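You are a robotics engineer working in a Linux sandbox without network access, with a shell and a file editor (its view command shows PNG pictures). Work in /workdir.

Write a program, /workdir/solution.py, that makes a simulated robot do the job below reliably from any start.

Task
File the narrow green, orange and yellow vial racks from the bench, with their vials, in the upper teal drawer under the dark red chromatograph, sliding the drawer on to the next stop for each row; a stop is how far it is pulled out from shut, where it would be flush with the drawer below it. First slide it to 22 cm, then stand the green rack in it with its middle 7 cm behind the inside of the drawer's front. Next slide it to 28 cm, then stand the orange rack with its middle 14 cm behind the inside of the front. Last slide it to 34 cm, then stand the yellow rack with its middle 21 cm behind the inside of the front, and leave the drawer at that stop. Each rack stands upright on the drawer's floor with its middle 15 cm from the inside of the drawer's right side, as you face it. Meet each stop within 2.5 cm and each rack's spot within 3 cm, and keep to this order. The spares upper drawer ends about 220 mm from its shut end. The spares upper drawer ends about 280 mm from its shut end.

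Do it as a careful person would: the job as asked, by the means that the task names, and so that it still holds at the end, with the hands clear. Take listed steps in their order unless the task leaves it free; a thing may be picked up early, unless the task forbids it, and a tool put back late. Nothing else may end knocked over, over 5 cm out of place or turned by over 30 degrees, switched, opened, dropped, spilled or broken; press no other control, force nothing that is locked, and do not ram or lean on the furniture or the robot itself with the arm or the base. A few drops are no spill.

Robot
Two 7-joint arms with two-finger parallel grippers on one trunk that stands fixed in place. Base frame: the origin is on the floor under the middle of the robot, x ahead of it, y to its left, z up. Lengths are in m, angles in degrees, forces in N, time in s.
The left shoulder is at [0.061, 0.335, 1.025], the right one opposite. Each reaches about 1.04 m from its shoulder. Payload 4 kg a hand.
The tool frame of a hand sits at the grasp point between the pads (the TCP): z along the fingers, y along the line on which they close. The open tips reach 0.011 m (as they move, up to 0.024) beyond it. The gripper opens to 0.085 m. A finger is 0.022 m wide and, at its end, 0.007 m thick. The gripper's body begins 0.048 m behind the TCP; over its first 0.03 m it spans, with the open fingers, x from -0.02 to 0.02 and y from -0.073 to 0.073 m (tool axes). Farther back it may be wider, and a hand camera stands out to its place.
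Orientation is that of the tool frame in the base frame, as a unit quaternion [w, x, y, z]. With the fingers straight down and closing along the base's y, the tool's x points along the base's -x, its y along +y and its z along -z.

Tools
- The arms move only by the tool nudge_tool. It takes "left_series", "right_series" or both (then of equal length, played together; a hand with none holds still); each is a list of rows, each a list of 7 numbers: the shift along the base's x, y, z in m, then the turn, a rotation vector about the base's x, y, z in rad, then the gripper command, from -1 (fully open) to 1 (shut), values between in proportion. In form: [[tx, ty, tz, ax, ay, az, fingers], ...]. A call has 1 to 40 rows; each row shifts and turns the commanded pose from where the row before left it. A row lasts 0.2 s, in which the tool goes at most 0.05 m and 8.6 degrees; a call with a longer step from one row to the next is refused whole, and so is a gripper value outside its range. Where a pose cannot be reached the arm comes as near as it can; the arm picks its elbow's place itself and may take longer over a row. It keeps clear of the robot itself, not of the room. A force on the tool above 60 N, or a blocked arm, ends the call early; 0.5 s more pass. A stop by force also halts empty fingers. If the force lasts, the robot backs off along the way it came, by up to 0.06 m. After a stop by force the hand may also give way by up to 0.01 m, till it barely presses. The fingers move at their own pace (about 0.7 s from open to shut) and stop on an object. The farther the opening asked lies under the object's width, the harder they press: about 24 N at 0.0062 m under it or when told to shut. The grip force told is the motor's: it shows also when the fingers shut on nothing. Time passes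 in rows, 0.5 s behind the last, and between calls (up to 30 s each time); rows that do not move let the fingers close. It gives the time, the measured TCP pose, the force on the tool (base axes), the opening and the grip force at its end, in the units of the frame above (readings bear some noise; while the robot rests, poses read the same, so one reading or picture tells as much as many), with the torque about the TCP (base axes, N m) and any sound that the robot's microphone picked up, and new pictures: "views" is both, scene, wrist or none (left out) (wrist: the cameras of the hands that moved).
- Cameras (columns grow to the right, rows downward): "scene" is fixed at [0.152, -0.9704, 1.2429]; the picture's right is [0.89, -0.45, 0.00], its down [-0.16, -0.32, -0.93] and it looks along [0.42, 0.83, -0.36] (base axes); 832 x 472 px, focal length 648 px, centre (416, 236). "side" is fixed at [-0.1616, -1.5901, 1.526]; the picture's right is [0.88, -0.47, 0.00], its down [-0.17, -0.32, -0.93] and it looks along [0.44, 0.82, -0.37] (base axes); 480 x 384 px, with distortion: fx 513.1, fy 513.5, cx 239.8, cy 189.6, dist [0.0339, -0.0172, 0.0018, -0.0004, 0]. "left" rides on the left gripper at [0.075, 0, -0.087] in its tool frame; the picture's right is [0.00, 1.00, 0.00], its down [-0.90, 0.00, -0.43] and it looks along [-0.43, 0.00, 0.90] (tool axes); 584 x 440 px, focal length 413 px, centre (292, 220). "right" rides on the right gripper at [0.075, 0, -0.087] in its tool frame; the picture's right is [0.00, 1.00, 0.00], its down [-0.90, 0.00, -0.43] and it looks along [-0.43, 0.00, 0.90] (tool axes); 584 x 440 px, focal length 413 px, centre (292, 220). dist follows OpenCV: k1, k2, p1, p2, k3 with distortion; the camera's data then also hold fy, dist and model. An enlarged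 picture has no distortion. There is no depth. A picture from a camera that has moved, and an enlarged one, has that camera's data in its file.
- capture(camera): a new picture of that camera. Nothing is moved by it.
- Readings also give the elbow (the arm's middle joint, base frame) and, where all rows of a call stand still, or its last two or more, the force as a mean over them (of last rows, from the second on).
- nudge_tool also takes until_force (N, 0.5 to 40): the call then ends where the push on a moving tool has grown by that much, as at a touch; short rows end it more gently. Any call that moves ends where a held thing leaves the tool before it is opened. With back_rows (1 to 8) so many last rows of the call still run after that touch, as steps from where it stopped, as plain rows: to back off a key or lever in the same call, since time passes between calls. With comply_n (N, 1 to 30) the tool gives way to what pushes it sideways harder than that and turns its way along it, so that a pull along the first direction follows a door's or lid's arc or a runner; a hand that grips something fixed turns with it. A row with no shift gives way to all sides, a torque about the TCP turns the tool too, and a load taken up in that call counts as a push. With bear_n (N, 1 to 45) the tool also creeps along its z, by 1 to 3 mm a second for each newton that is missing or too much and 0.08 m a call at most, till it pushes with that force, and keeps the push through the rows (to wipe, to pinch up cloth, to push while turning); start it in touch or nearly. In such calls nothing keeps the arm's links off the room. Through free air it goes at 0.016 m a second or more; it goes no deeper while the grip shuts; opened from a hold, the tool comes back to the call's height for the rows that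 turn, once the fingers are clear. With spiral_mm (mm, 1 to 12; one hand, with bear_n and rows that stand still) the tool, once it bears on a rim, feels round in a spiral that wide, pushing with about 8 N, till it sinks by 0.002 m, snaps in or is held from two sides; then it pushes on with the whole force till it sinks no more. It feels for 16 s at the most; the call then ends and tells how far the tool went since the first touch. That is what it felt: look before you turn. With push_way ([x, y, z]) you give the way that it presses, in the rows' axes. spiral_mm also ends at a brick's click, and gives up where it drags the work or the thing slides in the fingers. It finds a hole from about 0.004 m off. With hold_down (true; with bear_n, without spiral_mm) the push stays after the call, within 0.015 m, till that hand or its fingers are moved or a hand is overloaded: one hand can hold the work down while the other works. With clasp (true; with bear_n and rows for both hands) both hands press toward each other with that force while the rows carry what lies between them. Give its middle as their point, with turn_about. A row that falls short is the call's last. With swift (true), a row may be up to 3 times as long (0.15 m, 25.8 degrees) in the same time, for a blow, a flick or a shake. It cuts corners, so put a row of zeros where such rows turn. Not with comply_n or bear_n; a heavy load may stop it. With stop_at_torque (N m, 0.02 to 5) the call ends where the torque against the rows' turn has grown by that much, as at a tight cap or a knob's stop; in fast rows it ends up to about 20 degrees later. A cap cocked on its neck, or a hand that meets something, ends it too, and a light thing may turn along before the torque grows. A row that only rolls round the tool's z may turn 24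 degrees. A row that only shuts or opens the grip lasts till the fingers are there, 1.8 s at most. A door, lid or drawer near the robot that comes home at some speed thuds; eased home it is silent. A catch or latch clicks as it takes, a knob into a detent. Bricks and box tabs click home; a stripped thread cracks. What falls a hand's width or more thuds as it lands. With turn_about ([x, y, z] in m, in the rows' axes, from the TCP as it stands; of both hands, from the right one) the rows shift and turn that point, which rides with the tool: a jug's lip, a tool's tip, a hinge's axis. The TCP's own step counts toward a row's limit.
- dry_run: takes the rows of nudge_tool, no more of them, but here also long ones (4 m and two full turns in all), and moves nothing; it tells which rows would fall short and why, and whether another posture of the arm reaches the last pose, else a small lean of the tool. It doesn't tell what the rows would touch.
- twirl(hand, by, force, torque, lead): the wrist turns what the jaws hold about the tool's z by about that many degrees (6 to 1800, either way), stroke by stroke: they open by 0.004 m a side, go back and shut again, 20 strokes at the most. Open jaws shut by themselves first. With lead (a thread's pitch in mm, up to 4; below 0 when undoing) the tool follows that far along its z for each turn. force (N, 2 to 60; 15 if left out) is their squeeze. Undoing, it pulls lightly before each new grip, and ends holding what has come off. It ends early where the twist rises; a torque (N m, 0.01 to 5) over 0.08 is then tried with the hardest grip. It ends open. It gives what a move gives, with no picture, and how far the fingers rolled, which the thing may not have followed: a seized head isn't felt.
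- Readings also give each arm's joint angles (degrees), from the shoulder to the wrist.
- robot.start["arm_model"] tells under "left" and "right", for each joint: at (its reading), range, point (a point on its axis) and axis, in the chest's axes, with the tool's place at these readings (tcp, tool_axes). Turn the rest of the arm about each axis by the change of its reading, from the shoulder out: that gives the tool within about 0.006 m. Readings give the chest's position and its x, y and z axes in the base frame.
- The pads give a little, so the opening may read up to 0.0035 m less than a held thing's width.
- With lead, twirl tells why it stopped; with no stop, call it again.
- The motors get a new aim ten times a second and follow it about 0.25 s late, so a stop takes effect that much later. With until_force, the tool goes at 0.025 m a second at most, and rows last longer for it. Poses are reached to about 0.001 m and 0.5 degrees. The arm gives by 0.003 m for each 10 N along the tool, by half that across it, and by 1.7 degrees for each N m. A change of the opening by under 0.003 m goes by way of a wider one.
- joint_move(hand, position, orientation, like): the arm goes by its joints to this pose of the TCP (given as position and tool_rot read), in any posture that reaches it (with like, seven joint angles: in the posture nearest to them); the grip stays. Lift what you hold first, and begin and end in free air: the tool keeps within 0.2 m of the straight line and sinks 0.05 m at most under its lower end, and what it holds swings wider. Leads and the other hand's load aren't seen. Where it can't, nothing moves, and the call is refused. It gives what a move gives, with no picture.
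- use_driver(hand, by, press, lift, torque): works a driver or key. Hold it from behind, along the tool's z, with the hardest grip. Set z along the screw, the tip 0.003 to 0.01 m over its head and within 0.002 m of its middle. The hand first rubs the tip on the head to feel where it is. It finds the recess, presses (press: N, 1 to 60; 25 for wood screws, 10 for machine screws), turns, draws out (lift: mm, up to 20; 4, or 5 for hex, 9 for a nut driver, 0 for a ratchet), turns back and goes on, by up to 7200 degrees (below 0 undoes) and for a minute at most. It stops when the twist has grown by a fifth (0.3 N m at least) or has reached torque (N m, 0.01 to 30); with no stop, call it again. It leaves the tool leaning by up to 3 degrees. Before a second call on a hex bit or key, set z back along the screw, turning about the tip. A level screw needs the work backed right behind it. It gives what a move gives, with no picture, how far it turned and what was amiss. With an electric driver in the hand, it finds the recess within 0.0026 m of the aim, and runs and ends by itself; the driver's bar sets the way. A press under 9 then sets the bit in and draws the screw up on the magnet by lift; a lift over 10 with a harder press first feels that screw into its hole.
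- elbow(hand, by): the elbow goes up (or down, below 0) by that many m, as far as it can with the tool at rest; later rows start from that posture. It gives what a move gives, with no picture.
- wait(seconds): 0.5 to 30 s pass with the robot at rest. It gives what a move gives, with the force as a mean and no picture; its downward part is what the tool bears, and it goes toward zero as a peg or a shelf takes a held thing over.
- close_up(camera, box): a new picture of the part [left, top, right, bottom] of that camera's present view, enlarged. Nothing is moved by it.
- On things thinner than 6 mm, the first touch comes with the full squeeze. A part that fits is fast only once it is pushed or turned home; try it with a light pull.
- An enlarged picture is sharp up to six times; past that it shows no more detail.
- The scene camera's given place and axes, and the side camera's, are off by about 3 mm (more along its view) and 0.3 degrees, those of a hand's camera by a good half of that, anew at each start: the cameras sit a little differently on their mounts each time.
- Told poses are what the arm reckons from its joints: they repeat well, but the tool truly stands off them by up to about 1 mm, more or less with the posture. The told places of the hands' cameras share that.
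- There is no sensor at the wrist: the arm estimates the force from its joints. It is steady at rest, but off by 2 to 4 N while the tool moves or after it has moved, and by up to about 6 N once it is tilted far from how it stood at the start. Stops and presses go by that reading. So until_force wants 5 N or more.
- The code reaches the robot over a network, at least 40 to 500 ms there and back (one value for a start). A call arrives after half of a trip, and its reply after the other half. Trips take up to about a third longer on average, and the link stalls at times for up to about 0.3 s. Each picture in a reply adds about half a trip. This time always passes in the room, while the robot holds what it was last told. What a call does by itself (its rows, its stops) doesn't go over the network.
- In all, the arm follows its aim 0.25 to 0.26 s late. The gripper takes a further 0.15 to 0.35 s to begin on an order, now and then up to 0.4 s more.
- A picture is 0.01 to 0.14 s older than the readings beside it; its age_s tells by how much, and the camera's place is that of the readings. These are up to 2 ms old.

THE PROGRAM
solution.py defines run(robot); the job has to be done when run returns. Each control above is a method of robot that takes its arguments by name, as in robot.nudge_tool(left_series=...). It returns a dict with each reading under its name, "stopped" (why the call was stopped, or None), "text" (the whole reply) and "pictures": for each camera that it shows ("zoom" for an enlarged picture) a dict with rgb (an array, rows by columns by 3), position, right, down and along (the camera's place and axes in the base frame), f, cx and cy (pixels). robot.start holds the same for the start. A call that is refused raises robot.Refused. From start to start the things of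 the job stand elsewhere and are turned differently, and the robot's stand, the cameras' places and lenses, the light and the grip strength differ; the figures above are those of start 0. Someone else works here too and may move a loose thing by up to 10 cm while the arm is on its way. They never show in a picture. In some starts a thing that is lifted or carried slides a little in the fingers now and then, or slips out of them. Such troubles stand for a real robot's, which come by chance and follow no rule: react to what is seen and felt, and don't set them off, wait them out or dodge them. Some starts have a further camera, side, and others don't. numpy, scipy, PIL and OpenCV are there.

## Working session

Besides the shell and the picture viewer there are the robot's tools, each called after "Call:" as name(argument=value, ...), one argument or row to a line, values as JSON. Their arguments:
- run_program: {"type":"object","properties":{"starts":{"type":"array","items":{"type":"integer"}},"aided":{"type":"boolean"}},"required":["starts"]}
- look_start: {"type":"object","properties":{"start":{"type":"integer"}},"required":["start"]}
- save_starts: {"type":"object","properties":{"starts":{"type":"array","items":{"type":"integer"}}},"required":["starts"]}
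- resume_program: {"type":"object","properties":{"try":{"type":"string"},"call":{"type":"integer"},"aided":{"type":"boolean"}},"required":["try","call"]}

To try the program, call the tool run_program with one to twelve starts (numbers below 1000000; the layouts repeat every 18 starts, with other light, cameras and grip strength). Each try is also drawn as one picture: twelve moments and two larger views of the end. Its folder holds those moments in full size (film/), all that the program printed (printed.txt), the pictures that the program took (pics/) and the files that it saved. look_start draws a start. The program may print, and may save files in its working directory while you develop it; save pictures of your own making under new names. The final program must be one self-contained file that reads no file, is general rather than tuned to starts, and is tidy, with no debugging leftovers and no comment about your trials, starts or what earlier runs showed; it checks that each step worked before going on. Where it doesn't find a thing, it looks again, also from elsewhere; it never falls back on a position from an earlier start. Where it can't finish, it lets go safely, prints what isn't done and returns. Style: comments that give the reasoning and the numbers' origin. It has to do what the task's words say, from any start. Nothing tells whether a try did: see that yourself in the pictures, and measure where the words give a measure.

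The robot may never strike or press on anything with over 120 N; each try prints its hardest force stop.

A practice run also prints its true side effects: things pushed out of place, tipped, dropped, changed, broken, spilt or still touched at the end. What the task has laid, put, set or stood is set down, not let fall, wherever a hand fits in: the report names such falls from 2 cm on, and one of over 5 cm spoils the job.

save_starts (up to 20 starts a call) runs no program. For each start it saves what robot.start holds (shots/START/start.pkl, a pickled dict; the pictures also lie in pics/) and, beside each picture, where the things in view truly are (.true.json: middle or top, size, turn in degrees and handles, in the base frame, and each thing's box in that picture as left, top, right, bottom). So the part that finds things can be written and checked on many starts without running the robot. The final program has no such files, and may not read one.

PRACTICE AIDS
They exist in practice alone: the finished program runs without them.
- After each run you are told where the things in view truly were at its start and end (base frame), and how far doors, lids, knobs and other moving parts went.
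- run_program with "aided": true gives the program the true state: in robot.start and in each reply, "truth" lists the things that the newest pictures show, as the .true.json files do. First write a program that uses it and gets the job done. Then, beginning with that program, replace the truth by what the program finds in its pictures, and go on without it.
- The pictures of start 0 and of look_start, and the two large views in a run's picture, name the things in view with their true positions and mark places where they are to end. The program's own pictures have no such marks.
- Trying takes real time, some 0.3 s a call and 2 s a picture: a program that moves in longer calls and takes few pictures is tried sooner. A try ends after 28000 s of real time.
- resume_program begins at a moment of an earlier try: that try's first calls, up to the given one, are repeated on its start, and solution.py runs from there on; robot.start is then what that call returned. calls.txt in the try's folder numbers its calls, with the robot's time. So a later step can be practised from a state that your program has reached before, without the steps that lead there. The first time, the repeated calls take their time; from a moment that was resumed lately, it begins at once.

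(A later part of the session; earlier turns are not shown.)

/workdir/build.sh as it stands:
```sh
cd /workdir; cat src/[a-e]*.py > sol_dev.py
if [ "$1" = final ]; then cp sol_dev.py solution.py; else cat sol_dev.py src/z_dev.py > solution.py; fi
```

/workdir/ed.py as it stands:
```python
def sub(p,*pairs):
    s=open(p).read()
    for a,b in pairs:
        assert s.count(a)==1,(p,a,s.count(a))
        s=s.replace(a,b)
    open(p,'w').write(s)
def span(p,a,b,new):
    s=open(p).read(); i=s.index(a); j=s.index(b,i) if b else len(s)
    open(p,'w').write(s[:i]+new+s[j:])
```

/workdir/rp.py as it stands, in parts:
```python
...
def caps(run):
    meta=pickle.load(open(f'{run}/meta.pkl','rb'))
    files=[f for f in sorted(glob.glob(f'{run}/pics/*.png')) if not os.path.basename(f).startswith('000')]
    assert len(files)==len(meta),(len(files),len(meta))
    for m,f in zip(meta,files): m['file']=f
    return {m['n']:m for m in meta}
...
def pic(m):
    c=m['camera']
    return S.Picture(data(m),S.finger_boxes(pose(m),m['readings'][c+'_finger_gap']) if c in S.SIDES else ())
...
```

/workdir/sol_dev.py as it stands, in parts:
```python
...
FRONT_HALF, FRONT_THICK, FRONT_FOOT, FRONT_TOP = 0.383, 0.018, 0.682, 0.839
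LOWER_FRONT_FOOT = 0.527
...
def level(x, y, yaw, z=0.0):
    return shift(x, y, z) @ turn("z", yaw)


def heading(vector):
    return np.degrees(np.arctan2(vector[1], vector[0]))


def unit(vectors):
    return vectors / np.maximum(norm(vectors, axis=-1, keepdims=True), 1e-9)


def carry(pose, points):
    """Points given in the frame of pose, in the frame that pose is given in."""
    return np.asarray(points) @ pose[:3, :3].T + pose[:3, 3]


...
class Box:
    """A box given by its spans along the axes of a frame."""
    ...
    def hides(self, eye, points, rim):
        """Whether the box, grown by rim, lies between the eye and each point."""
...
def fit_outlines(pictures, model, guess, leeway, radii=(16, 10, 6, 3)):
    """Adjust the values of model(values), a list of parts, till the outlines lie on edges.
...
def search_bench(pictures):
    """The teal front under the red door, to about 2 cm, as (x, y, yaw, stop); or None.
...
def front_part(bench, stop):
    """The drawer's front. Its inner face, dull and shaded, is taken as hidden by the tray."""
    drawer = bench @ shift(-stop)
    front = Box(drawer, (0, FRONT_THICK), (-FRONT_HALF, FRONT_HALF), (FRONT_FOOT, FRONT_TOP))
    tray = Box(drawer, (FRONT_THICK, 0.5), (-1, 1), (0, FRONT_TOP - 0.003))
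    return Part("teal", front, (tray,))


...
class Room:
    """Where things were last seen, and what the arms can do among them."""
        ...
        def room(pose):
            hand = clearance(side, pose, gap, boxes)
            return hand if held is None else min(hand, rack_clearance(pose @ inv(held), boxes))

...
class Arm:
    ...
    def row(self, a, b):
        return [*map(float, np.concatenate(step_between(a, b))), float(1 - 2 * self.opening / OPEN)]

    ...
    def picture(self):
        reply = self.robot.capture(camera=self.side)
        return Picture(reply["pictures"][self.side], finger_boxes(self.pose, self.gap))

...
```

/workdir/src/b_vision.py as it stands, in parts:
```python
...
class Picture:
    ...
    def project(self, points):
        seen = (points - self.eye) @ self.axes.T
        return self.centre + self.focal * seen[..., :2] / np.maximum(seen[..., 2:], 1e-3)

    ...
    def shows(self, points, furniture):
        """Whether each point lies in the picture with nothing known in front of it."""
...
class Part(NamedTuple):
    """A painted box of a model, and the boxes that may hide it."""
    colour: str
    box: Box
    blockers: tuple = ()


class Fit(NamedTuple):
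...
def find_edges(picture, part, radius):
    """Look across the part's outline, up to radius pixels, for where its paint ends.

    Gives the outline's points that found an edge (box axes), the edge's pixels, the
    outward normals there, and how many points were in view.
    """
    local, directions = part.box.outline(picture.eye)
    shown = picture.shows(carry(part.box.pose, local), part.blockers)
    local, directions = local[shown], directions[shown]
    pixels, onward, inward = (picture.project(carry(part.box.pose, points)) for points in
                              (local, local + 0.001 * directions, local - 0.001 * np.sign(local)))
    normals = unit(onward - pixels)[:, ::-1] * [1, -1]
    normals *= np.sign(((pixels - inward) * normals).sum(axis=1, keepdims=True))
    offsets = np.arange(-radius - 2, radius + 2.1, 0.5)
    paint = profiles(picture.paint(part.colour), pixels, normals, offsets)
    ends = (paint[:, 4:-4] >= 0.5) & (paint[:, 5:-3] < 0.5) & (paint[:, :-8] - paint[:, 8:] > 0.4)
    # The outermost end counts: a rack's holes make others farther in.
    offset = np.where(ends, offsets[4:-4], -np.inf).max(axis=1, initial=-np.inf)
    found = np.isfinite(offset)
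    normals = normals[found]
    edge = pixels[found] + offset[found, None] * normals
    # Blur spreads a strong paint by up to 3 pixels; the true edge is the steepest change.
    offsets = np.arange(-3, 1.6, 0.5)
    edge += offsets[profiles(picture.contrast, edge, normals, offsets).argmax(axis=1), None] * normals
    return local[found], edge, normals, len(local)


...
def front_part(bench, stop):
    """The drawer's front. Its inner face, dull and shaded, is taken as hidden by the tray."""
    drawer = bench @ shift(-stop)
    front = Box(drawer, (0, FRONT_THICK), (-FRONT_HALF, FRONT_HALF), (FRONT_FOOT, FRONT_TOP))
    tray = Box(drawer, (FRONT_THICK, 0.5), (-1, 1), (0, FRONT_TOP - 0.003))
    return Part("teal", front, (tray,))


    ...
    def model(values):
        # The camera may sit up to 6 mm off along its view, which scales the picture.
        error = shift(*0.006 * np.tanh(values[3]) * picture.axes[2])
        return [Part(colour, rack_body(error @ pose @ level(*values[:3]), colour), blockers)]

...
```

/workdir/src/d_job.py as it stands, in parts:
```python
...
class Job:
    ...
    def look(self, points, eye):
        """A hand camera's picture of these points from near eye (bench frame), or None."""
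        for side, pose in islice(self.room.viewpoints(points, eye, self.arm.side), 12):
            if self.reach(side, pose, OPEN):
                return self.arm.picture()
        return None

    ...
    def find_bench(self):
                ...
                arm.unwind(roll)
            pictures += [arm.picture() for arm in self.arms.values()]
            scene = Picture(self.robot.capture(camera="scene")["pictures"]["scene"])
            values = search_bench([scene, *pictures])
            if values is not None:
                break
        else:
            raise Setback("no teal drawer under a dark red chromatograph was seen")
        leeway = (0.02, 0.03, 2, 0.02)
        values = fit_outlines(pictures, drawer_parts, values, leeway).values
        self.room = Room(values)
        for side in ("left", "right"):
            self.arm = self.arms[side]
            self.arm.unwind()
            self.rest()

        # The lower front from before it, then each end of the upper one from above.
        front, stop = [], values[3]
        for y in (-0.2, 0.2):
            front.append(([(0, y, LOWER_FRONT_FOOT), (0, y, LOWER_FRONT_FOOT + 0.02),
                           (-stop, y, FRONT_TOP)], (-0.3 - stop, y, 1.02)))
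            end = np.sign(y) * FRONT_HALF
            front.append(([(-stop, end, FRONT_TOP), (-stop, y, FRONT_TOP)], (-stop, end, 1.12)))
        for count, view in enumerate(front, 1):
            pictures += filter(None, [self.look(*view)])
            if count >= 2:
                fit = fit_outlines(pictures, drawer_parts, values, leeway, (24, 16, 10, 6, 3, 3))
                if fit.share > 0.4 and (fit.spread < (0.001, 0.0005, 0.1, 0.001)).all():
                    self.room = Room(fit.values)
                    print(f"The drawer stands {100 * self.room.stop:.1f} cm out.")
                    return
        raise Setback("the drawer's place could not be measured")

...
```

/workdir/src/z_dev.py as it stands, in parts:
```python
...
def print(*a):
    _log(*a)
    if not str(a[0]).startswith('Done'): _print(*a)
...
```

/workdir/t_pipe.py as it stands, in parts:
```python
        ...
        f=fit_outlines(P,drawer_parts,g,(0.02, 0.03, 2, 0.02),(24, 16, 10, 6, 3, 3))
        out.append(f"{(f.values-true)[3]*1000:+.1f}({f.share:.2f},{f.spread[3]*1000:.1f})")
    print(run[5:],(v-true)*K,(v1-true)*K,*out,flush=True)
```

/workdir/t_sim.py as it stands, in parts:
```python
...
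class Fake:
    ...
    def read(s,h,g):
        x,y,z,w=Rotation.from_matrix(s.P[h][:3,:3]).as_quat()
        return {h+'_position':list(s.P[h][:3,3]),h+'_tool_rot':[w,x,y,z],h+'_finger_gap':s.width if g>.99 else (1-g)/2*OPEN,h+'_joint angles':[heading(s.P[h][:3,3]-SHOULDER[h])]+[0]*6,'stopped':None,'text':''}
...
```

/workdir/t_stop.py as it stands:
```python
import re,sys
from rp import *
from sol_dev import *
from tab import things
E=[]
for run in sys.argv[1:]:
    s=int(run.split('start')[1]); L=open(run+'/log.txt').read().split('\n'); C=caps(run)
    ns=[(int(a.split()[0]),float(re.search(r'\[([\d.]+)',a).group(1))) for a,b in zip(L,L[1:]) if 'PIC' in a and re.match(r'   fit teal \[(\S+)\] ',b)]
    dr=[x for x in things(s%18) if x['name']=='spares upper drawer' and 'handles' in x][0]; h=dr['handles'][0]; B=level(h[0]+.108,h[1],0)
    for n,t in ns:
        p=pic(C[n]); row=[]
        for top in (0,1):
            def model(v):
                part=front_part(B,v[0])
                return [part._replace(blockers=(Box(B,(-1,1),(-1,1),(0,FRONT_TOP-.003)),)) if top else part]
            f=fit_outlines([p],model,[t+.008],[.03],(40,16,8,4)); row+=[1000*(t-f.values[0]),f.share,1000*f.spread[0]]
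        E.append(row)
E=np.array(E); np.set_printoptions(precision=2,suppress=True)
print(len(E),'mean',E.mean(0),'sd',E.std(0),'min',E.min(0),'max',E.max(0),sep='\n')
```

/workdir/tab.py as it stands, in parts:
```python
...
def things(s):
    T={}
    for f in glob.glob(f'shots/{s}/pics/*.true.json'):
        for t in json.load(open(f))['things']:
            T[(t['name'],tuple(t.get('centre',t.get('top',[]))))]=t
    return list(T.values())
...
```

View /workdir/pics/dbg.png

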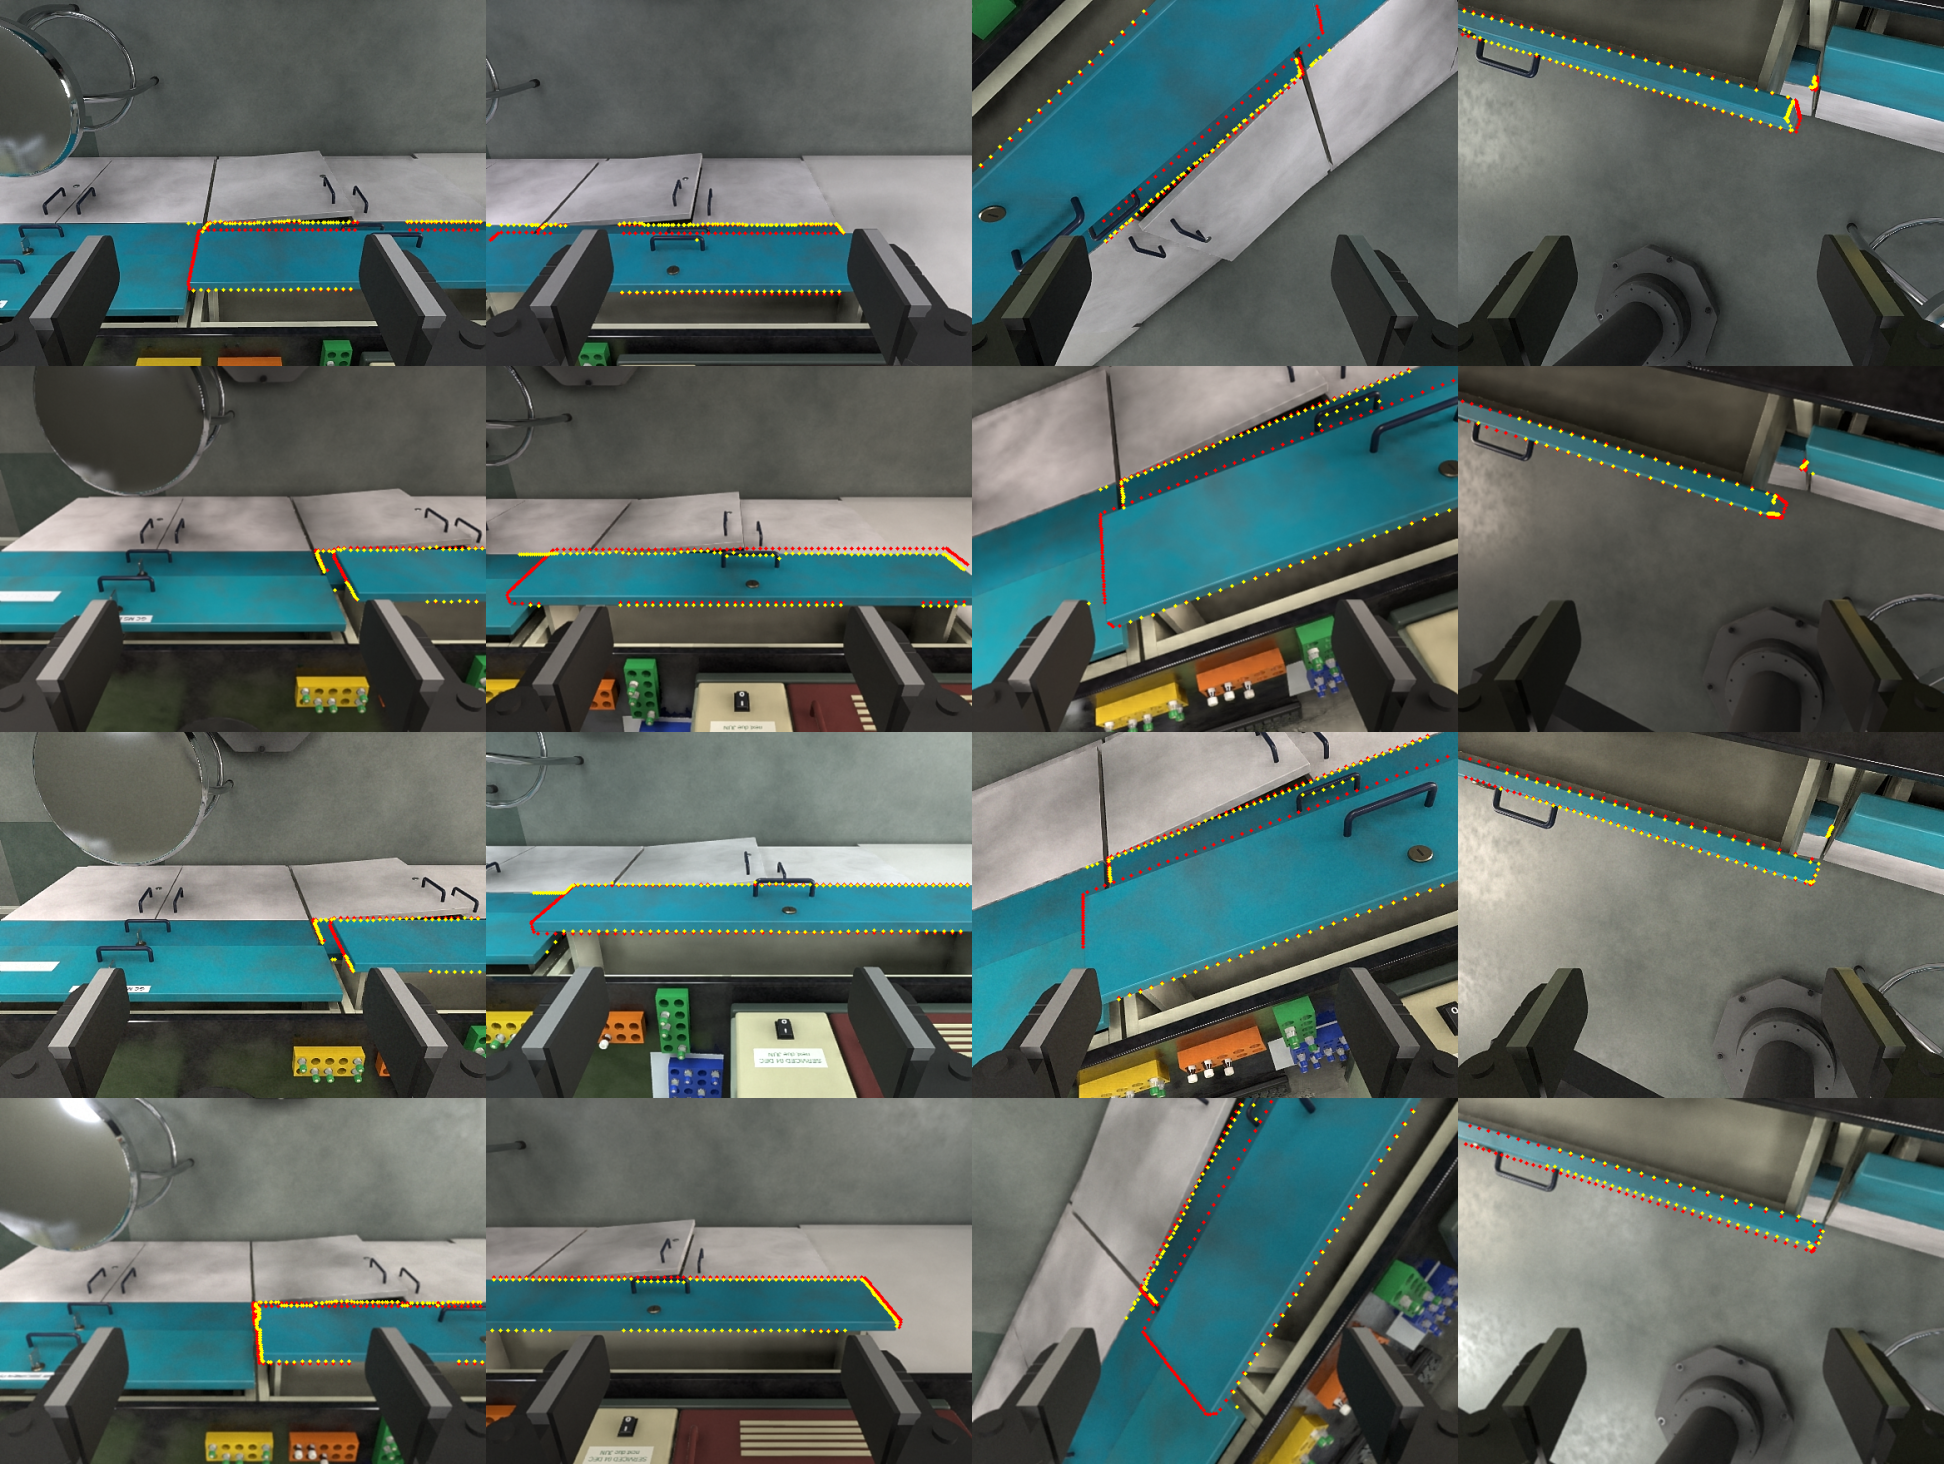

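```bash
cd /workdir && export OPENBLAS_NUM_THREADS=1; python3 - <<'EOF'
from rp import *
from tab import things
for run in ['011_start62','010_start44','010_start47','009_start29','013_start55','010_start37']:
    s=int(run.split('start')[1]); C=caps('runs/'+run)
    m=list(C.values())[2]
    print(run,[t['handles'] for t in things(s%18) if t['name']=='spares upper drawer' and 'handles' in t],[t.get('handles') for t in m['truth'] if t['name']=='spares upper drawer'])
EOF
```

```text
011_start62 [[[0.692, 0.089, 0.744]]] [[[0.692, 0.089, 0.744]]]
010_start44 [[[0.692, 0.089, 0.744]]] [[[0.692, 0.089, 0.744]]]
010_start47 [[[0.492, 0.489, 0.744]]] [[[0.492, 0.489, 0.744]]]
009_start29 [[[0.492, 0.489, 0.744]]] [[[0.492, 0.489, 0.744]]]
013_start55 [[[0.592, 0.289, 0.744]]] [[[0.592, 0.289, 0.744]]]
010_start37 [[[0.592, 0.289, 0.744]]] [[[0.592, 0.289, 0.744]]]
```

```bash
cd /workdir && export OPENBLAS_NUM_THREADS=1; python3 - <<'EOF'
from ed import *
sub('src/b_vision.py',
('''    """A painted box of a model, and the boxes that may hide it."""
    colour: str
    box: Box
    blockers: tuple = ()
''','''    """A painted box of a model."""
    colour: str
    box: Box
    blockers: tuple = ()  # boxes that may hide it
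    backdrops: tuple = ()  # boxes of the same paint, before which it shows no edge
'''),
('''    shown = picture.shows(carry(part.box.pose, local), part.blockers)
''','''    points = carry(part.box.pose, local)
    shown = picture.shows(points, part.blockers)
    for box in part.backdrops:
        shown &= ~box.hides(picture.eye, points + unit(points - picture.eye), 0.0)
'''),
('''(picture.project(carry(part.box.pose, points)) for points in
''','''(picture.project(carry(part.box.pose, places)) for places in
'''),
('''    return Part("teal", front, (tray,))
''','''    below = Box(bench, (0, 0.001), (-2, FRONT_HALF), (LOWER_FRONT_FOOT - 0.02, FRONT_FOOT))
    beside = Box(bench, (-0.03, 0), (-2, -FRONT_HALF - 0.005), (FRONT_FOOT, FRONT_TOP))
    return Part("teal", front, (tray,), (below, beside))
'''))
EOF
sh build.sh
python3 - <<'EOF'
import re
s=open('/workdir/t_pipe.py').read()
s=s.replace('''        out.append(''','''        if d==0: out.append((f.values-true)*K)
        out.append(''')
open('/workdir/t_pipe.py','w').write(s)
EOF
(python3 t_pipe.py runs/008* runs/009* runs/013* > /tmp/p1.txt 2>&1) & (python3 t_pipe.py runs/010* runs/011* > /tmp/p2.txt 2>&1); wait; cat /tmp/p1.txt /tmp/p2.txt | sed 's/  */ /g'
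```

```text
008_start20 [ 8.5 -0.8 0.5 -2.5] [-0.4 -1.4 -0. -2.5] [ 3. 3.5 -0.3 0.3] +0.3(0.66,0.3) +0.3(0.66,0.3) +0.3(0.65,0.3) +0.3(0.65,0.3) +0.3(0.64,0.3)
008_start26 [ -8. -20.2 0. -10. ] [-10.8 -1.4 -0.1 -10. ] [ 0.4 1.5 -0.1 1.5] +1.5(0.94,0.3) +1.5(0.92,0.3) +1.5(0.90,0.3) +1.4(0.94,0.3) +1.4(0.94,0.3)
008_start27 [11.5 4.8 0. -2.5] [-5.7 -1. -0.3 -2.5] [0.8 0.9 0.2 0.5] +0.5(0.74,0.4) +0.7(0.74,0.4) +0.6(0.74,0.4) +0.5(0.74,0.4) +0.6(0.74,0.4)
008_start29 [ 4. -12.8 1. -10. ] [-11.3 -22.4 -0.3 -10. ] [ 3.4 0.5 -0. 4.4] +4.4(0.75,0.3) +4.5(0.78,0.3) +5.1(0.93,0.3) +4.4(0.75,0.3) +4.5(0.76,0.3)
008_start32 [10. 10.3 -0.5 5. ] [ 6.5 0.6 -0. 5. ] [ 0.7 3.1 -0.4 0.8] +0.8(0.72,0.4) +0.7(0.71,0.4) +0.8(0.72,0.4) +0.9(0.71,0.4) +0.8(0.71,0.4)
008_start33 [13. 15. -1.5 5. ] [ 3.7 -6.9 0. 5. ] [-0.2 0.3 0.4 0.7] +0.7(0.88,0.3) +1.2(0.89,0.3) +0.7(0.88,0.3) +0.7(0.88,0.3) +0.8(0.88,0.3)
008_start34 [10. 18. 0.5 5. ] [ 6.3 -0.6 0.2 5. ] [ 0.3 -0.9 0.3 -0.8] -0.8(0.98,0.3) -0.8(0.97,0.3) -0.8(0.97,0.3) -0.8(0.96,0.3) -0.8(0.98,0.3)
008_start35 [ 18.2 -13.2 1.5 20. ] [ 13.3 -15. -0.4 20. ] [ 0.3 0.3 -0.4 -0.6] -0.6(0.90,0.3) -0.6(0.90,0.3) -0.6(0.90,0.3) -0.6(0.90,0.3) +41.9(0.74,1.5)
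009_start22 [ -5. -1.5 0. -10. ] [ -9.3 -3.3 0.2 -10. ] [2.7 0.6 0.3 2.1] +2.1(0.79,0.3) +2.0(0.79,0.3) +2.0(0.79,0.3) +2.1(0.79,0.3) +27.3(0.79,11.3)
009_start25 [ 7. 11.6 0.5 -10. ] [-12.2 0.2 -0.1 -10. ] [-0.6 0.5 0.1 -0.5] -0.5(0.89,0.3) -0.5(0.88,0.3) -0.5(0.90,0.3) -0.5(0.88,0.3) -0.5(0.89,0.3)
009_start27 [11.5 4.8 0. -2.5] [-5.7 -1. -0.3 -2.5] [0.5 0.9 0.3 0.9] +0.9(0.72,0.4) +0.9(0.73,0.4) +0.9(0.72,0.4) +0.9(0.72,0.4) +0.9(0.72,0.4)
009_start28 [ 2.5 -8.4 -0.5 -2.5] [ 0. -0.3 -0. -2.5] [ 4.6 3. -0.3 1.3] +1.3(0.81,0.4) +1.4(0.81,0.4) +1.3(0.82,0.4) +1.4(0.81,0.4) +1.4(0.81,0.4)
009_start29 [ 4. -12.8 1. -10. ] [-11.1 -21.5 -0.2 -10. ] [ 3.3 0.8 -0.1 4.3] +4.3(0.90,0.3) +4.5(0.91,0.4) +4.3(0.85,0.3) +4.0(0.88,0.3) +4.7(0.93,0.4)
009_start30 [ -0.5 -13.3 0.5 -2.5] [-3. 0.9 -0.3 -2.5] [ 1.8 0.7 -0.1 1.7] +1.7(0.82,0.5) +1.3(0.82,0.5) +1.3(0.82,0.5) +1.6(0.82,0.5) +1.7(0.82,0.5)
009_start31 [17.5 -6.9 0.5 12.5] [16.4 0.2 0.1 12.5] [ 4.4 0.2 -0.1 0.6] +0.6(0.93,0.3) +0.4(0.95,0.3) +0.5(0.94,0.3) +0.5(0.91,0.3) +0.5(0.95,0.3)
009_start34 [10. 18. 0.5 5. ] [ 6.3 -0.6 0.2 5. ] [-0. -0.9 0.3 -1.4] -1.4(0.98,0.3) -1.4(0.98,0.3) -1.4(0.98,0.3) -1.4(0.98,0.3) -1.4(0.98,0.3)
013_start54 [ 5.5 6.1 1. -2.5] [-3.5 -1.8 -0.2 -2.5] [ 1. -0.2 -0.1 1.6] +1.6(0.78,0.3) +1.6(0.78,0.3) +1.6(0.78,0.3) +1.6(0.78,0.4) +1.6(0.82,0.3)
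013_start55 [ -2. 4.8 0. -25. ] [-22.3 2.6 -1.3 -25. ] [ 0.4 5.8 0.1 -1.2] -1.2(0.42,0.6) -1.4(0.41,0.6) -1.6(0.41,0.6) -1.6(0.40,0.6) -1.3(0.41,0.6)
010_start36 [ -5. 4.1 -0.5 -10. ] [-11.7 -0.4 -0.1 -10. ] [-1.7 0. 0.1 -0.9] -0.9(0.95,0.4) -0.9(0.95,0.4) -0.9(0.95,0.4) -0.8(0.95,0.4) -0.8(0.95,0.4)
010_start37 [13. 16.5 -0.5 5. ] [ 4.2 0.5 -0. 5. ] [ 1.3 -0.9 0.1 2.6] +2.6(0.95,0.4) +2.6(0.95,0.4) +2.6(0.95,0.4) +2.6(0.95,0.4) +2.6(0.95,0.4)
010_start38 [ 10. 5.4 0.5 -10. ] [-10. 2. -0.8 -10. ] [ 3.4 2.2 -0.5 2.4] +2.4(0.69,0.5) +2.4(0.64,0.5) +2.6(0.69,0.5) +2.6(0.61,0.5) +2.7(0.70,0.5)
010_start39 [13. 7. 1.5 5. ] [ 5.4 -1.2 -0. 5. ] [ 0.9 -0.6 -0.1 1.2] +1.2(0.86,0.4) +1.2(0.86,0.4) +1.3(0.86,0.4) +1.3(0.85,0.4) +1.3(0.85,0.4)
010_start40 [ 2.5 -14.7 -0.5 -2.5] [-2.1 -2.2 -0.3 -2.5] [ 3.3 -0.2 -0.2 1.5] +1.5(0.92,0.3) +0.6(0.79,0.4) +1.0(0.85,0.4) +1.3(0.69,0.3) +16.0(0.78,0.7)
010_start41 [ 2.5 11. 0. -17.5] [-18. -1.2 -0.1 -17.5] [ 0.9 0. -0.1 0.1] +0.1(0.97,0.3) +0.1(0.97,0.3) +0.1(0.97,0.3) +0.1(0.97,0.3) +0.1(0.97,0.3)
010_start42 [-0.5 -6.4 1. -2.5] [-3.3 -4.2 0.5 -2.5] [ 0.1 3.1 0.2 -0.4] -0.4(0.72,0.4) -0.4(0.72,0.4) -0.4(0.72,0.4) -0.4(0.72,0.4) -0.5(0.71,0.4)
010_start43 [ 7. -2.2 -0.5 5. ] [ 5.3 -1.9 -0.2 5. ] [ 1.3 -1.2 -0.1 1.1] +1.1(0.94,0.4) +1.1(0.94,0.4) +1.0(0.94,0.4) +1.0(0.94,0.4) +33.2(0.91,17.2)
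010_start44 [-12. 17.3 0. -10. ] [ -7.7 17.2 -0.3 -10. ] [-0.3 1.4 -0.3 2.5] +2.5(0.74,0.4) +2.4(0.76,0.4) +2.4(0.75,0.4) +2.5(0.74,0.4) +2.5(0.74,0.4)
010_start45 [ 5.5 5.4 0.5 -2.5] [-2.7 -0.8 0.5 -2.5] [-4.2 0.8 0. -2.9] -2.9(0.78,0.4) -2.9(0.78,0.4) -3.0(0.78,0.4) -2.9(0.78,0.4) -2.8(0.78,0.4)
010_start46 [18.9 20.2 2. 5. ] [ 8.5 -0.1 0.1 5. ] [ 2.9 0.4 -0.3 0.6] +0.6(0.77,0.4) +0.4(0.79,0.4) +0.6(0.77,0.4) +0.6(0.78,0.4) +0.6(0.76,0.4)
010_start47 [ 16. -19.5 0.5 5. ] [10.5 -1.9 -1. 5. ] [ 3.1 0.3 -0.2 1.2] +1.2(0.60,0.4) +1.2(0.58,0.4) +1.0(0.58,0.4) +1.2(0.59,0.4) +1.1(0.56,0.4)
011_start44 [-12. 17.3 0. -10. ] [ -7.7 17.2 -0.3 -10. ] [-0.3 1.2 -0.2 2.6] +2.6(0.74,0.4) +2.5(0.74,0.4) +2.5(0.74,0.4) +2.6(0.73,0.4) +2.6(0.77,0.4)
011_start48 [11.5 4.8 0. -2.5] [-2.4 -0.8 -0.1 -2.5] [ 1.7 -0.2 -0.2 1.9] +1.9(0.86,0.4) +2.3(0.93,0.3) +1.9(0.86,0.4) +2.0(0.97,0.4) +2.3(0.93,0.3)
011_start49 [ 7. 17.9 0.5 -10. ] [-11.2 -4.6 0.2 -10. ] [ 0.2 -2.2 0.2 -0.2] -0.2(0.98,0.3) -0.2(0.98,0.3) -0.3(0.98,0.3) -0.2(0.98,0.3) -0.2(0.98,0.3)
011_start50 [ 5.5 -20.9 -0.5 -2.5] [-2. -1.2 0. -2.5] [-2.1 0.3 -0.2 -1. ] -1.0(0.82,0.5) -1.0(0.80,0.5) -1.0(0.80,0.5) -2.1(0.81,0.5) -43.6(0.40,2.5)
011_start51 [ 31. -20.2 0. 35. ] [ 35. -17. -0.5 35. ] [ 0.7 -0.3 -0.1 0.8] +0.8(0.87,0.3) +0.8(0.88,0.3) +0.8(0.88,0.3) +0.8(0.87,0.3) +74.4(0.56,14.1)
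011_start52 [11.5 4.1 -0.5 -2.5] [-3.3 -0.9 -0.3 -2.5] [ 2.2 -0.2 0.1 2.1] +2.1(0.92,0.3) +2.1(0.93,0.3) +2.1(0.93,0.3) +2.1(0.93,0.3) +2.1(0.93,0.3)
011_start53 [ -2.7 -22.7 0.5 5. ] [ 6.7 -2.8 -0.3 5. ] [ 2.9 -1. -0.2 1.3] +1.3(0.81,0.3) +1.3(0.81,0.3) +1.3(0.81,0.3) +1.3(0.81,0.3) +1.3(0.82,0.3)
011_start56 [10. 11.7 0.5 5. ] [ 6.4 -3.2 0.5 5. ] [ 1.6 2.7 0.1 -0.9] -0.9(0.68,0.3) -1.0(0.68,0.3) -1.0(0.68,0.3) -1.0(0.68,0.3) -1.0(0.69,0.3)
011_start57 [ 2.5 -9.1 -1. -2.5] [-3.3 1.2 -0.2 -2.5] [ 2. 0.9 -0.1 2.9] +2.9(0.84,0.4) +2.8(0.83,0.4) +2.7(0.84,0.4) +2.8(0.85,0.4) +2.8(0.84,0.4)
011_start62 [ 7.5 -11.3 2. -2.5] [ -5.6 -11.5 0.4 -2.5] [-1.2 3.4 0.3 0.9] +0.9(0.73,0.3) +1.7(0.62,0.4) +0.9(0.73,0.3) +1.0(0.72,0.3) +0.9(0.72,0.3)
```

```bash
cd /workdir && export OPENBLAS_NUM_THREADS=1; cat > t_pipe2.py <<'EOF'
import sys,re
from rp import *
from sol_dev import *
from tab import things
np.set_printoptions(precision=1,suppress=True,linewidth=200)
K=np.array([1000,1000,1,1000]); E={0:[],1:[]}
for run in sys.argv[1:]:
    s=int(run.split('start')[1]); dr=[t for t in things(s%18) if t['name']=='spares upper drawer' and 'handles' in t][0]
    u=-unit(np.array(dr['axis'])); h=np.array(dr['handles'][0])+.108*u; true=np.array([*h[:2],heading(u),.08])
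    log=open(run+'/log.txt').read().split('The drawer stands')[0]; ns=[int(x) for x in re.findall(r'(\d+) PIC [lr]',log)]; sc=[int(x) for x in re.findall(r'(\d+) PIC scene',log)]
    C=caps(run); P=[pic(C[n]) for n in ns]
    first=[p for n,p in zip(ns,P) if n<sc[-1]]
    v=search_bench([pic(C[sc[-1]]),*first])
    f1=fit_outlines(first,lambda w:[front_part(level(*w),v[3])],v[:3],(0.02,0.03,2))
    v1=np.array([*f1.values,v[3]])
    out=[]; d=-.02
    g=v1+[*(d*np.array([np.cos(np.radians(v1[2])),np.sin(np.radians(v1[2]))])),0,d]
    for k,Q in enumerate((P,P[len(first):])):
        f=fit_outlines(Q,drawer_parts,g,(0.02, 0.03, 2, 0.02),(40,24, 16, 10, 6, 4))
        e=(f.values-true)*K; E[k].append([*e,e[0]-e[3],f.share*100])
        out+= [e,f.spread*K,round(f.share,2)]
    if len(sys.argv)<8 or max(np.abs(E[0][-1][:4]).max(),np.abs(E[1][-1][:4]).max())>4 or min(E[0][-1][-1],E[1][-1][-1])<65: print(run[5:],*out,flush=True)
for k in E: print(np.mean(E[k],0),np.std(E[k],0),np.min(E[k],0),np.max(E[k],0))
EOF
python3 t_pipe2.py runs/009* runs/013* runs/010* runs/011* runs/012* | sed 's/  */ /g'
```

```text
009_start28 [ 4.5 3. -0.3 1.8] [0.3 0.1 0. 0.3] 0.86 [3.8 4.4 0.2 3.7] [0.3 0.2 0.1 0.5] 0.81
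009_start29 [2.9 0.1 0.2 3.9] [0.3 0.2 0. 0.3] 0.88 [ 3.7 -0.4 0.1 5.8] [0.3 0.2 0.1 0.4] 0.93
009_start31 [ 4.3 0.2 -0. 0.6] [0.3 0.2 0. 0.3] 0.96 [ 4.4 0.4 -0.1 0.3] [0.3 0.3 0.1 0.3] 0.99
013_start54 [ 1. 0.3 -0.1 1.4] [0.3 0.4 0. 0.3] 0.91 [ -0.5 345.7 0.2 -0.2] [0.8 1.4 0.2 0.6] 0.35
013_start55 [ 5. -0.4 -0.3 1.2] [0.5 0.3 0. 0.5] 0.51 [ 6.6 1.6 -0.1 2.3] [0.5 0.3 0.1 0.5] 0.58
010_start37 [ 1.5 -1. 0.1 2.8] [0.3 0.2 0. 0.3] 0.96 [ 2.4 -1.5 0.1 4.2] [0.5 0.3 0.1 0.4] 0.96
010_start38 [ 3.1 1. -0.3 3.5] [0.4 0.2 0. 0.4] 0.75 [ 3.8 -1.1 0.1 4.9] [0.4 0.3 0.1 0.4] 0.77
010_start45 [-4.4 1. 0.1 -3. ] [0.3 0.1 0. 0.3] 0.79 [-4.6 1.6 0.4 -1. ] [0.3 0.2 0.1 0.4] 0.81
010_start47 [ 3.5 0.5 -0.4 0.5] [0.3 0.3 0.1 0.3] 0.57 [1.9 0.9 0.3 2.4] [0.3 0.5 0.1 0.3] 0.68
011_start53 [ 3.1 -0.7 -0.1 1.2] [0.2 0.3 0. 0.3] 0.82 [ 4.5 -1.5 -0.5 1.6] [0.3 0.3 0.1 0.4] 0.97
011_start62 [-0.4 3.5 0.3 1.4] [0.3 0.2 0. 0.3] 0.75 [ 4.2 3.8 -0. 4.1] [0.4 0.3 0.1 0.4] 0.73
012_start38 [ 2.8 1.9 -0.3 2.5] [0.4 0.2 0. 0.4] 0.72 [ 4. -1.1 -0. 4.8] [0.4 0.3 0.1 0.4] 0.81
[ 1.3 0.4 -0. 0.9 0.4 84.1] [ 1.9 1.2 0.2 1.5 1.6 11.2] [-4.4 -2.1 -0.4 -3. -2.8 50.9] [ 5. 3.5 0.3 3.9 3.8 98.8]
[ 1.1 10.1 0.1 1.4 -0.3 85.2] [ 2.5 56.8 0.2 2. 2.1 12.9] [-4.6 -2.6 -0.5 -2. -4.8 35.3] [ 6.6 345.7 0.7 5.8 4.3 100. ]
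```

```bash
cd /workdir && export OPENBLAS_NUM_THREADS=1; python3 - <<'EOF'
from ed import *
sub('src/d_job.py',
('''        leeway = (0.02, 0.03, 2, 0.02)
        values = fit_outlines(pictures, drawer_parts, values, leeway).values
        self.room = Room(values)
''','''        # From up here the open drawer hides the one below, so only its own front is fitted.
        leeway, stop = (0.02, 0.03, 2, 0.02), values[3]
        place = fit_outlines(pictures, lambda place: [front_part(level(*place), stop)],
                             values[:3], leeway[:3]).values
        self.room = Room([*place, stop])
'''),
('''        front, stop = [], values[3]
        for y in (-0.2, 0.2):
            front.append(([(0, y, LOWER_FRONT_FOOT), (0, y, LOWER_FRONT_FOOT + 0.02),
                           (-stop, y, FRONT_TOP)], (-0.3 - stop, y, 1.02)))
            end = np.sign(y) * FRONT_HALF
            front.append(([(-stop, end, FRONT_TOP), (-stop, y, FRONT_TOP)], (-stop, end, 1.12)))
        for count, view in enumerate(front, 1):
            pictures += filter(None, [self.look(*view)])
            if count >= 2:
                fit = fit_outlines(pictures, drawer_parts, values, leeway, (24, 16, 10, 6, 3, 3))
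                if fit.share > 0.4 and (fit.spread < (0.001, 0.0005, 0.1, 0.001)).all():
''','''        views = []
        for y in (-0.2, 0.2):
            views.append(([(0, y, LOWER_FRONT_FOOT), (0, y, LOWER_FRONT_FOOT + 0.02),
                           (-stop, y, FRONT_TOP)], (-0.3 - stop, y, 1.02)))
            end = np.sign(y) * FRONT_HALF
            views.append(([(-stop, end, FRONT_TOP), (-stop, y, FRONT_TOP)], (-stop, end, 1.12)))
        # The lower front is first sought 2 cm too near: too far, it would count as hidden.
        guess = [*carry(self.room.bench, [-0.02, 0, 0])[:2], place[2], stop - 0.02]
        for count, view in enumerate(views, 1):
            pictures += filter(None, [self.look(*view)])
            if count >= 2:
                fit = fit_outlines(pictures, drawer_parts, guess, leeway, (40, 24, 16, 10, 6, 4))
                if (fit.share > 0.35 and abs(fit.values[3] - stop) < 0.055
                        and (fit.spread < (0.001, 0.0005, 0.1, 0.001)).all()):
'''))
EOF
sh build.sh; sed -n '/def find_bench/,/def measure_stop/p' src/d_job.py; python3 t_stop.py runs/010* runs/011* 2>&1 | tail -25 | cut -c1-220
```

```text
    def find_bench(self):
        """Find the furniture roughly from afar, then exactly from near."""
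        pictures = []
        for height, roll in ((1.2, 0), (1.3, 0), (1.3, 35)):
            for arm in self.arms.values():
                arm.draw_back(height)
                arm.unwind(roll)
            pictures += [arm.picture() for arm in self.arms.values()]
            scene = Picture(self.robot.capture(camera="scene")["pictures"]["scene"])
            values = search_bench([scene, *pictures])
            if values is not None:
                break
        else:
            raise Setback("no teal drawer under a dark red chromatograph was seen")
        # From up here the open drawer hides the one below, so only its own front is fitted.
        leeway, stop = (0.02, 0.03, 2, 0.02), values[3]
        place = fit_outlines(pictures, lambda place: [front_part(level(*place), stop)],
                             values[:3], leeway[:3]).values
        self.room = Room([*place, stop])
        for side in ("left", "right"):
            self.arm = self.arms[side]
            self.arm.unwind()
            self.rest()

        # The lower front from before it, then each end of the upper one from above.
        views = []
        for y in (-0.2, 0.2):
            views.append(([(0, y, LOWER_FRONT_FOOT), (0, y, LOWER_FRONT_FOOT + 0.02),
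                           (-stop, y, FRONT_TOP)], (-0.3 - stop, y, 1.02)))
            end = np.sign(y) * FRONT_HALF
            views.append(([(-stop, end, FRONT_TOP), (-stop, y, FRONT_TOP)], (-stop, end, 1.12)))
        # The lower front is first sought 2 cm too near: too far, it would count as hidden.
        guess = [*carry(self.room.bench, [-0.02, 0, 0])[:2], place[2], stop - 0.02]
        for count, view in enumerate(views, 1):
            pictures += filter(None, [self.look(*view)])
            if count >= 2:
                fit = fit_outlines(pictures, drawer_parts, guess, leeway, (40, 24, 16, 10, 6, 4))
                if (fit.share > 0.35 and abs(fit.values[3] - stop) < 0.055
                        and (fit.spread < (0.001, 0.0005, 0.1, 0.001)).all()):
                    self.room = Room(fit.values)
                    print(f"The drawer stands {100 * self.room.stop:.1f} cm out.")
                    return
        raise Setback("the drawer's place could not be measured")

    def measure_stop(self, picture):
152
mean
[-0.84  0.85  0.56 -1.57  0.86  1.54]
sd
[2.85 0.22 3.38 2.85 0.26 6.22]
min
[-21.27   0.     0.1  -20.96   0.     0.1 ]
max
[ 3.98  1.   29.85  2.45  1.   29.85]
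```

```bash
cd /workdir && cat t_stop.py && export OPENBLAS_NUM_THREADS=1; python3 t_stop.py runs/010* runs/011* 2>&1 | head -40 | cut -c1-220
```

```text
import re,sys
from rp import *
from sol_dev import *
from tab import things
E=[]
for run in sys.argv[1:]:
    s=int(run.split('start')[1]); L=open(run+'/log.txt').read().split('\n'); C=caps(run)
    ns=[(int(a.split()[0]),float(re.search(r'\[([\d.]+)',a).group(1))) for a,b in zip(L,L[1:]) if 'PIC' in a and re.match(r'   fit teal \[(\S+)\] ',b)]
    dr=[x for x in things(s%18) if x['name']=='spares upper drawer' and 'handles' in x][0]; h=dr['handles'][0]; B=level(h[0]+.108,h[1],0)
    for n,t in ns:
        p=pic(C[n]); row=[]
        for top in (0,1):
            def model(v):
                part=front_part(B,v[0])
                return [part._replace(blockers=(Box(B,(-1,1),(-1,1),(0,FRONT_TOP-.003)),)) if top else part]
            f=fit_outlines([p],model,[t+.008],[.03],(40,16,8,4)); row+=[1000*(t-f.values[0]),f.share,1000*f.spread[0]]
        E.append(row)
E=np.array(E); np.set_printoptions(precision=2,suppress=True)
print(len(E),'mean',E.mean(0),'sd',E.std(0),'min',E.min(0),'max',E.max(0),sep='\n')
152
mean
[-0.84  0.85  0.56 -1.57  0.86  1.54]
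sd
[2.85 0.22 3.38 2.85 0.26 6.22]
min
[-21.27   0.     0.1  -20.96   0.     0.1 ]
max
[ 3.98  1.   29.85  2.45  1.   29.85]
```

```bash
cd /workdir && export OPENBLAS_NUM_THREADS=1; python3 - <<'EOF'
s=open('t_stop.py').read()
s=s.replace("part._replace(blockers=(Box(B,(-1,1),(-1,1),(0,FRONT_TOP-.003)),))","part._replace(backdrops=())")
s=s.replace("        E.append(row)\n","        E.append(row)\n        if abs(row[0])>4.5 or row[1]<.5 or row[2]>.5: print(run,n,t,np.round(row,2))\n")
s=s.replace("h=dr['handles'][0]; B=level(h[0]+.108,h[1],0)","u=-unit(np.array(dr['axis'])); h=np.array(dr['handles'][0])+.108*u; B=level(*h[:2],heading(u))")
open('t_stop.py','w').write(s)
EOF
python3 t_stop.py runs/010* runs/011* runs/012* runs/009* runs/013_start55 2>&1 | cut -c1-220
```

```text
runs/011_start51 25 0.08 [-1.63  0.34  0.13 -1.63  0.34  0.13]
runs/011_start51 34 0.2192 [-5.    0.93  0.14 -5.    0.93  0.14]
runs/011_start51 82 0.2808 [-5.    0.86  0.12 -5.    0.86  0.12]
runs/011_start62 81 0.2228 [-1.16  0.47  0.17 -1.16  0.47  0.17]
runs/013_start55 118 0.2175 [1.53 0.43 0.15 1.53 0.43 0.15]
210
mean
[-0.23  0.88  0.16 -0.24  0.88  0.16]
sd
[1.66 0.13 0.03 1.65 0.14 0.03]
min
[-5.    0.34  0.09 -5.    0.34  0.09]
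max
[3.98 1.   0.26 3.98 1.   0.26]
```

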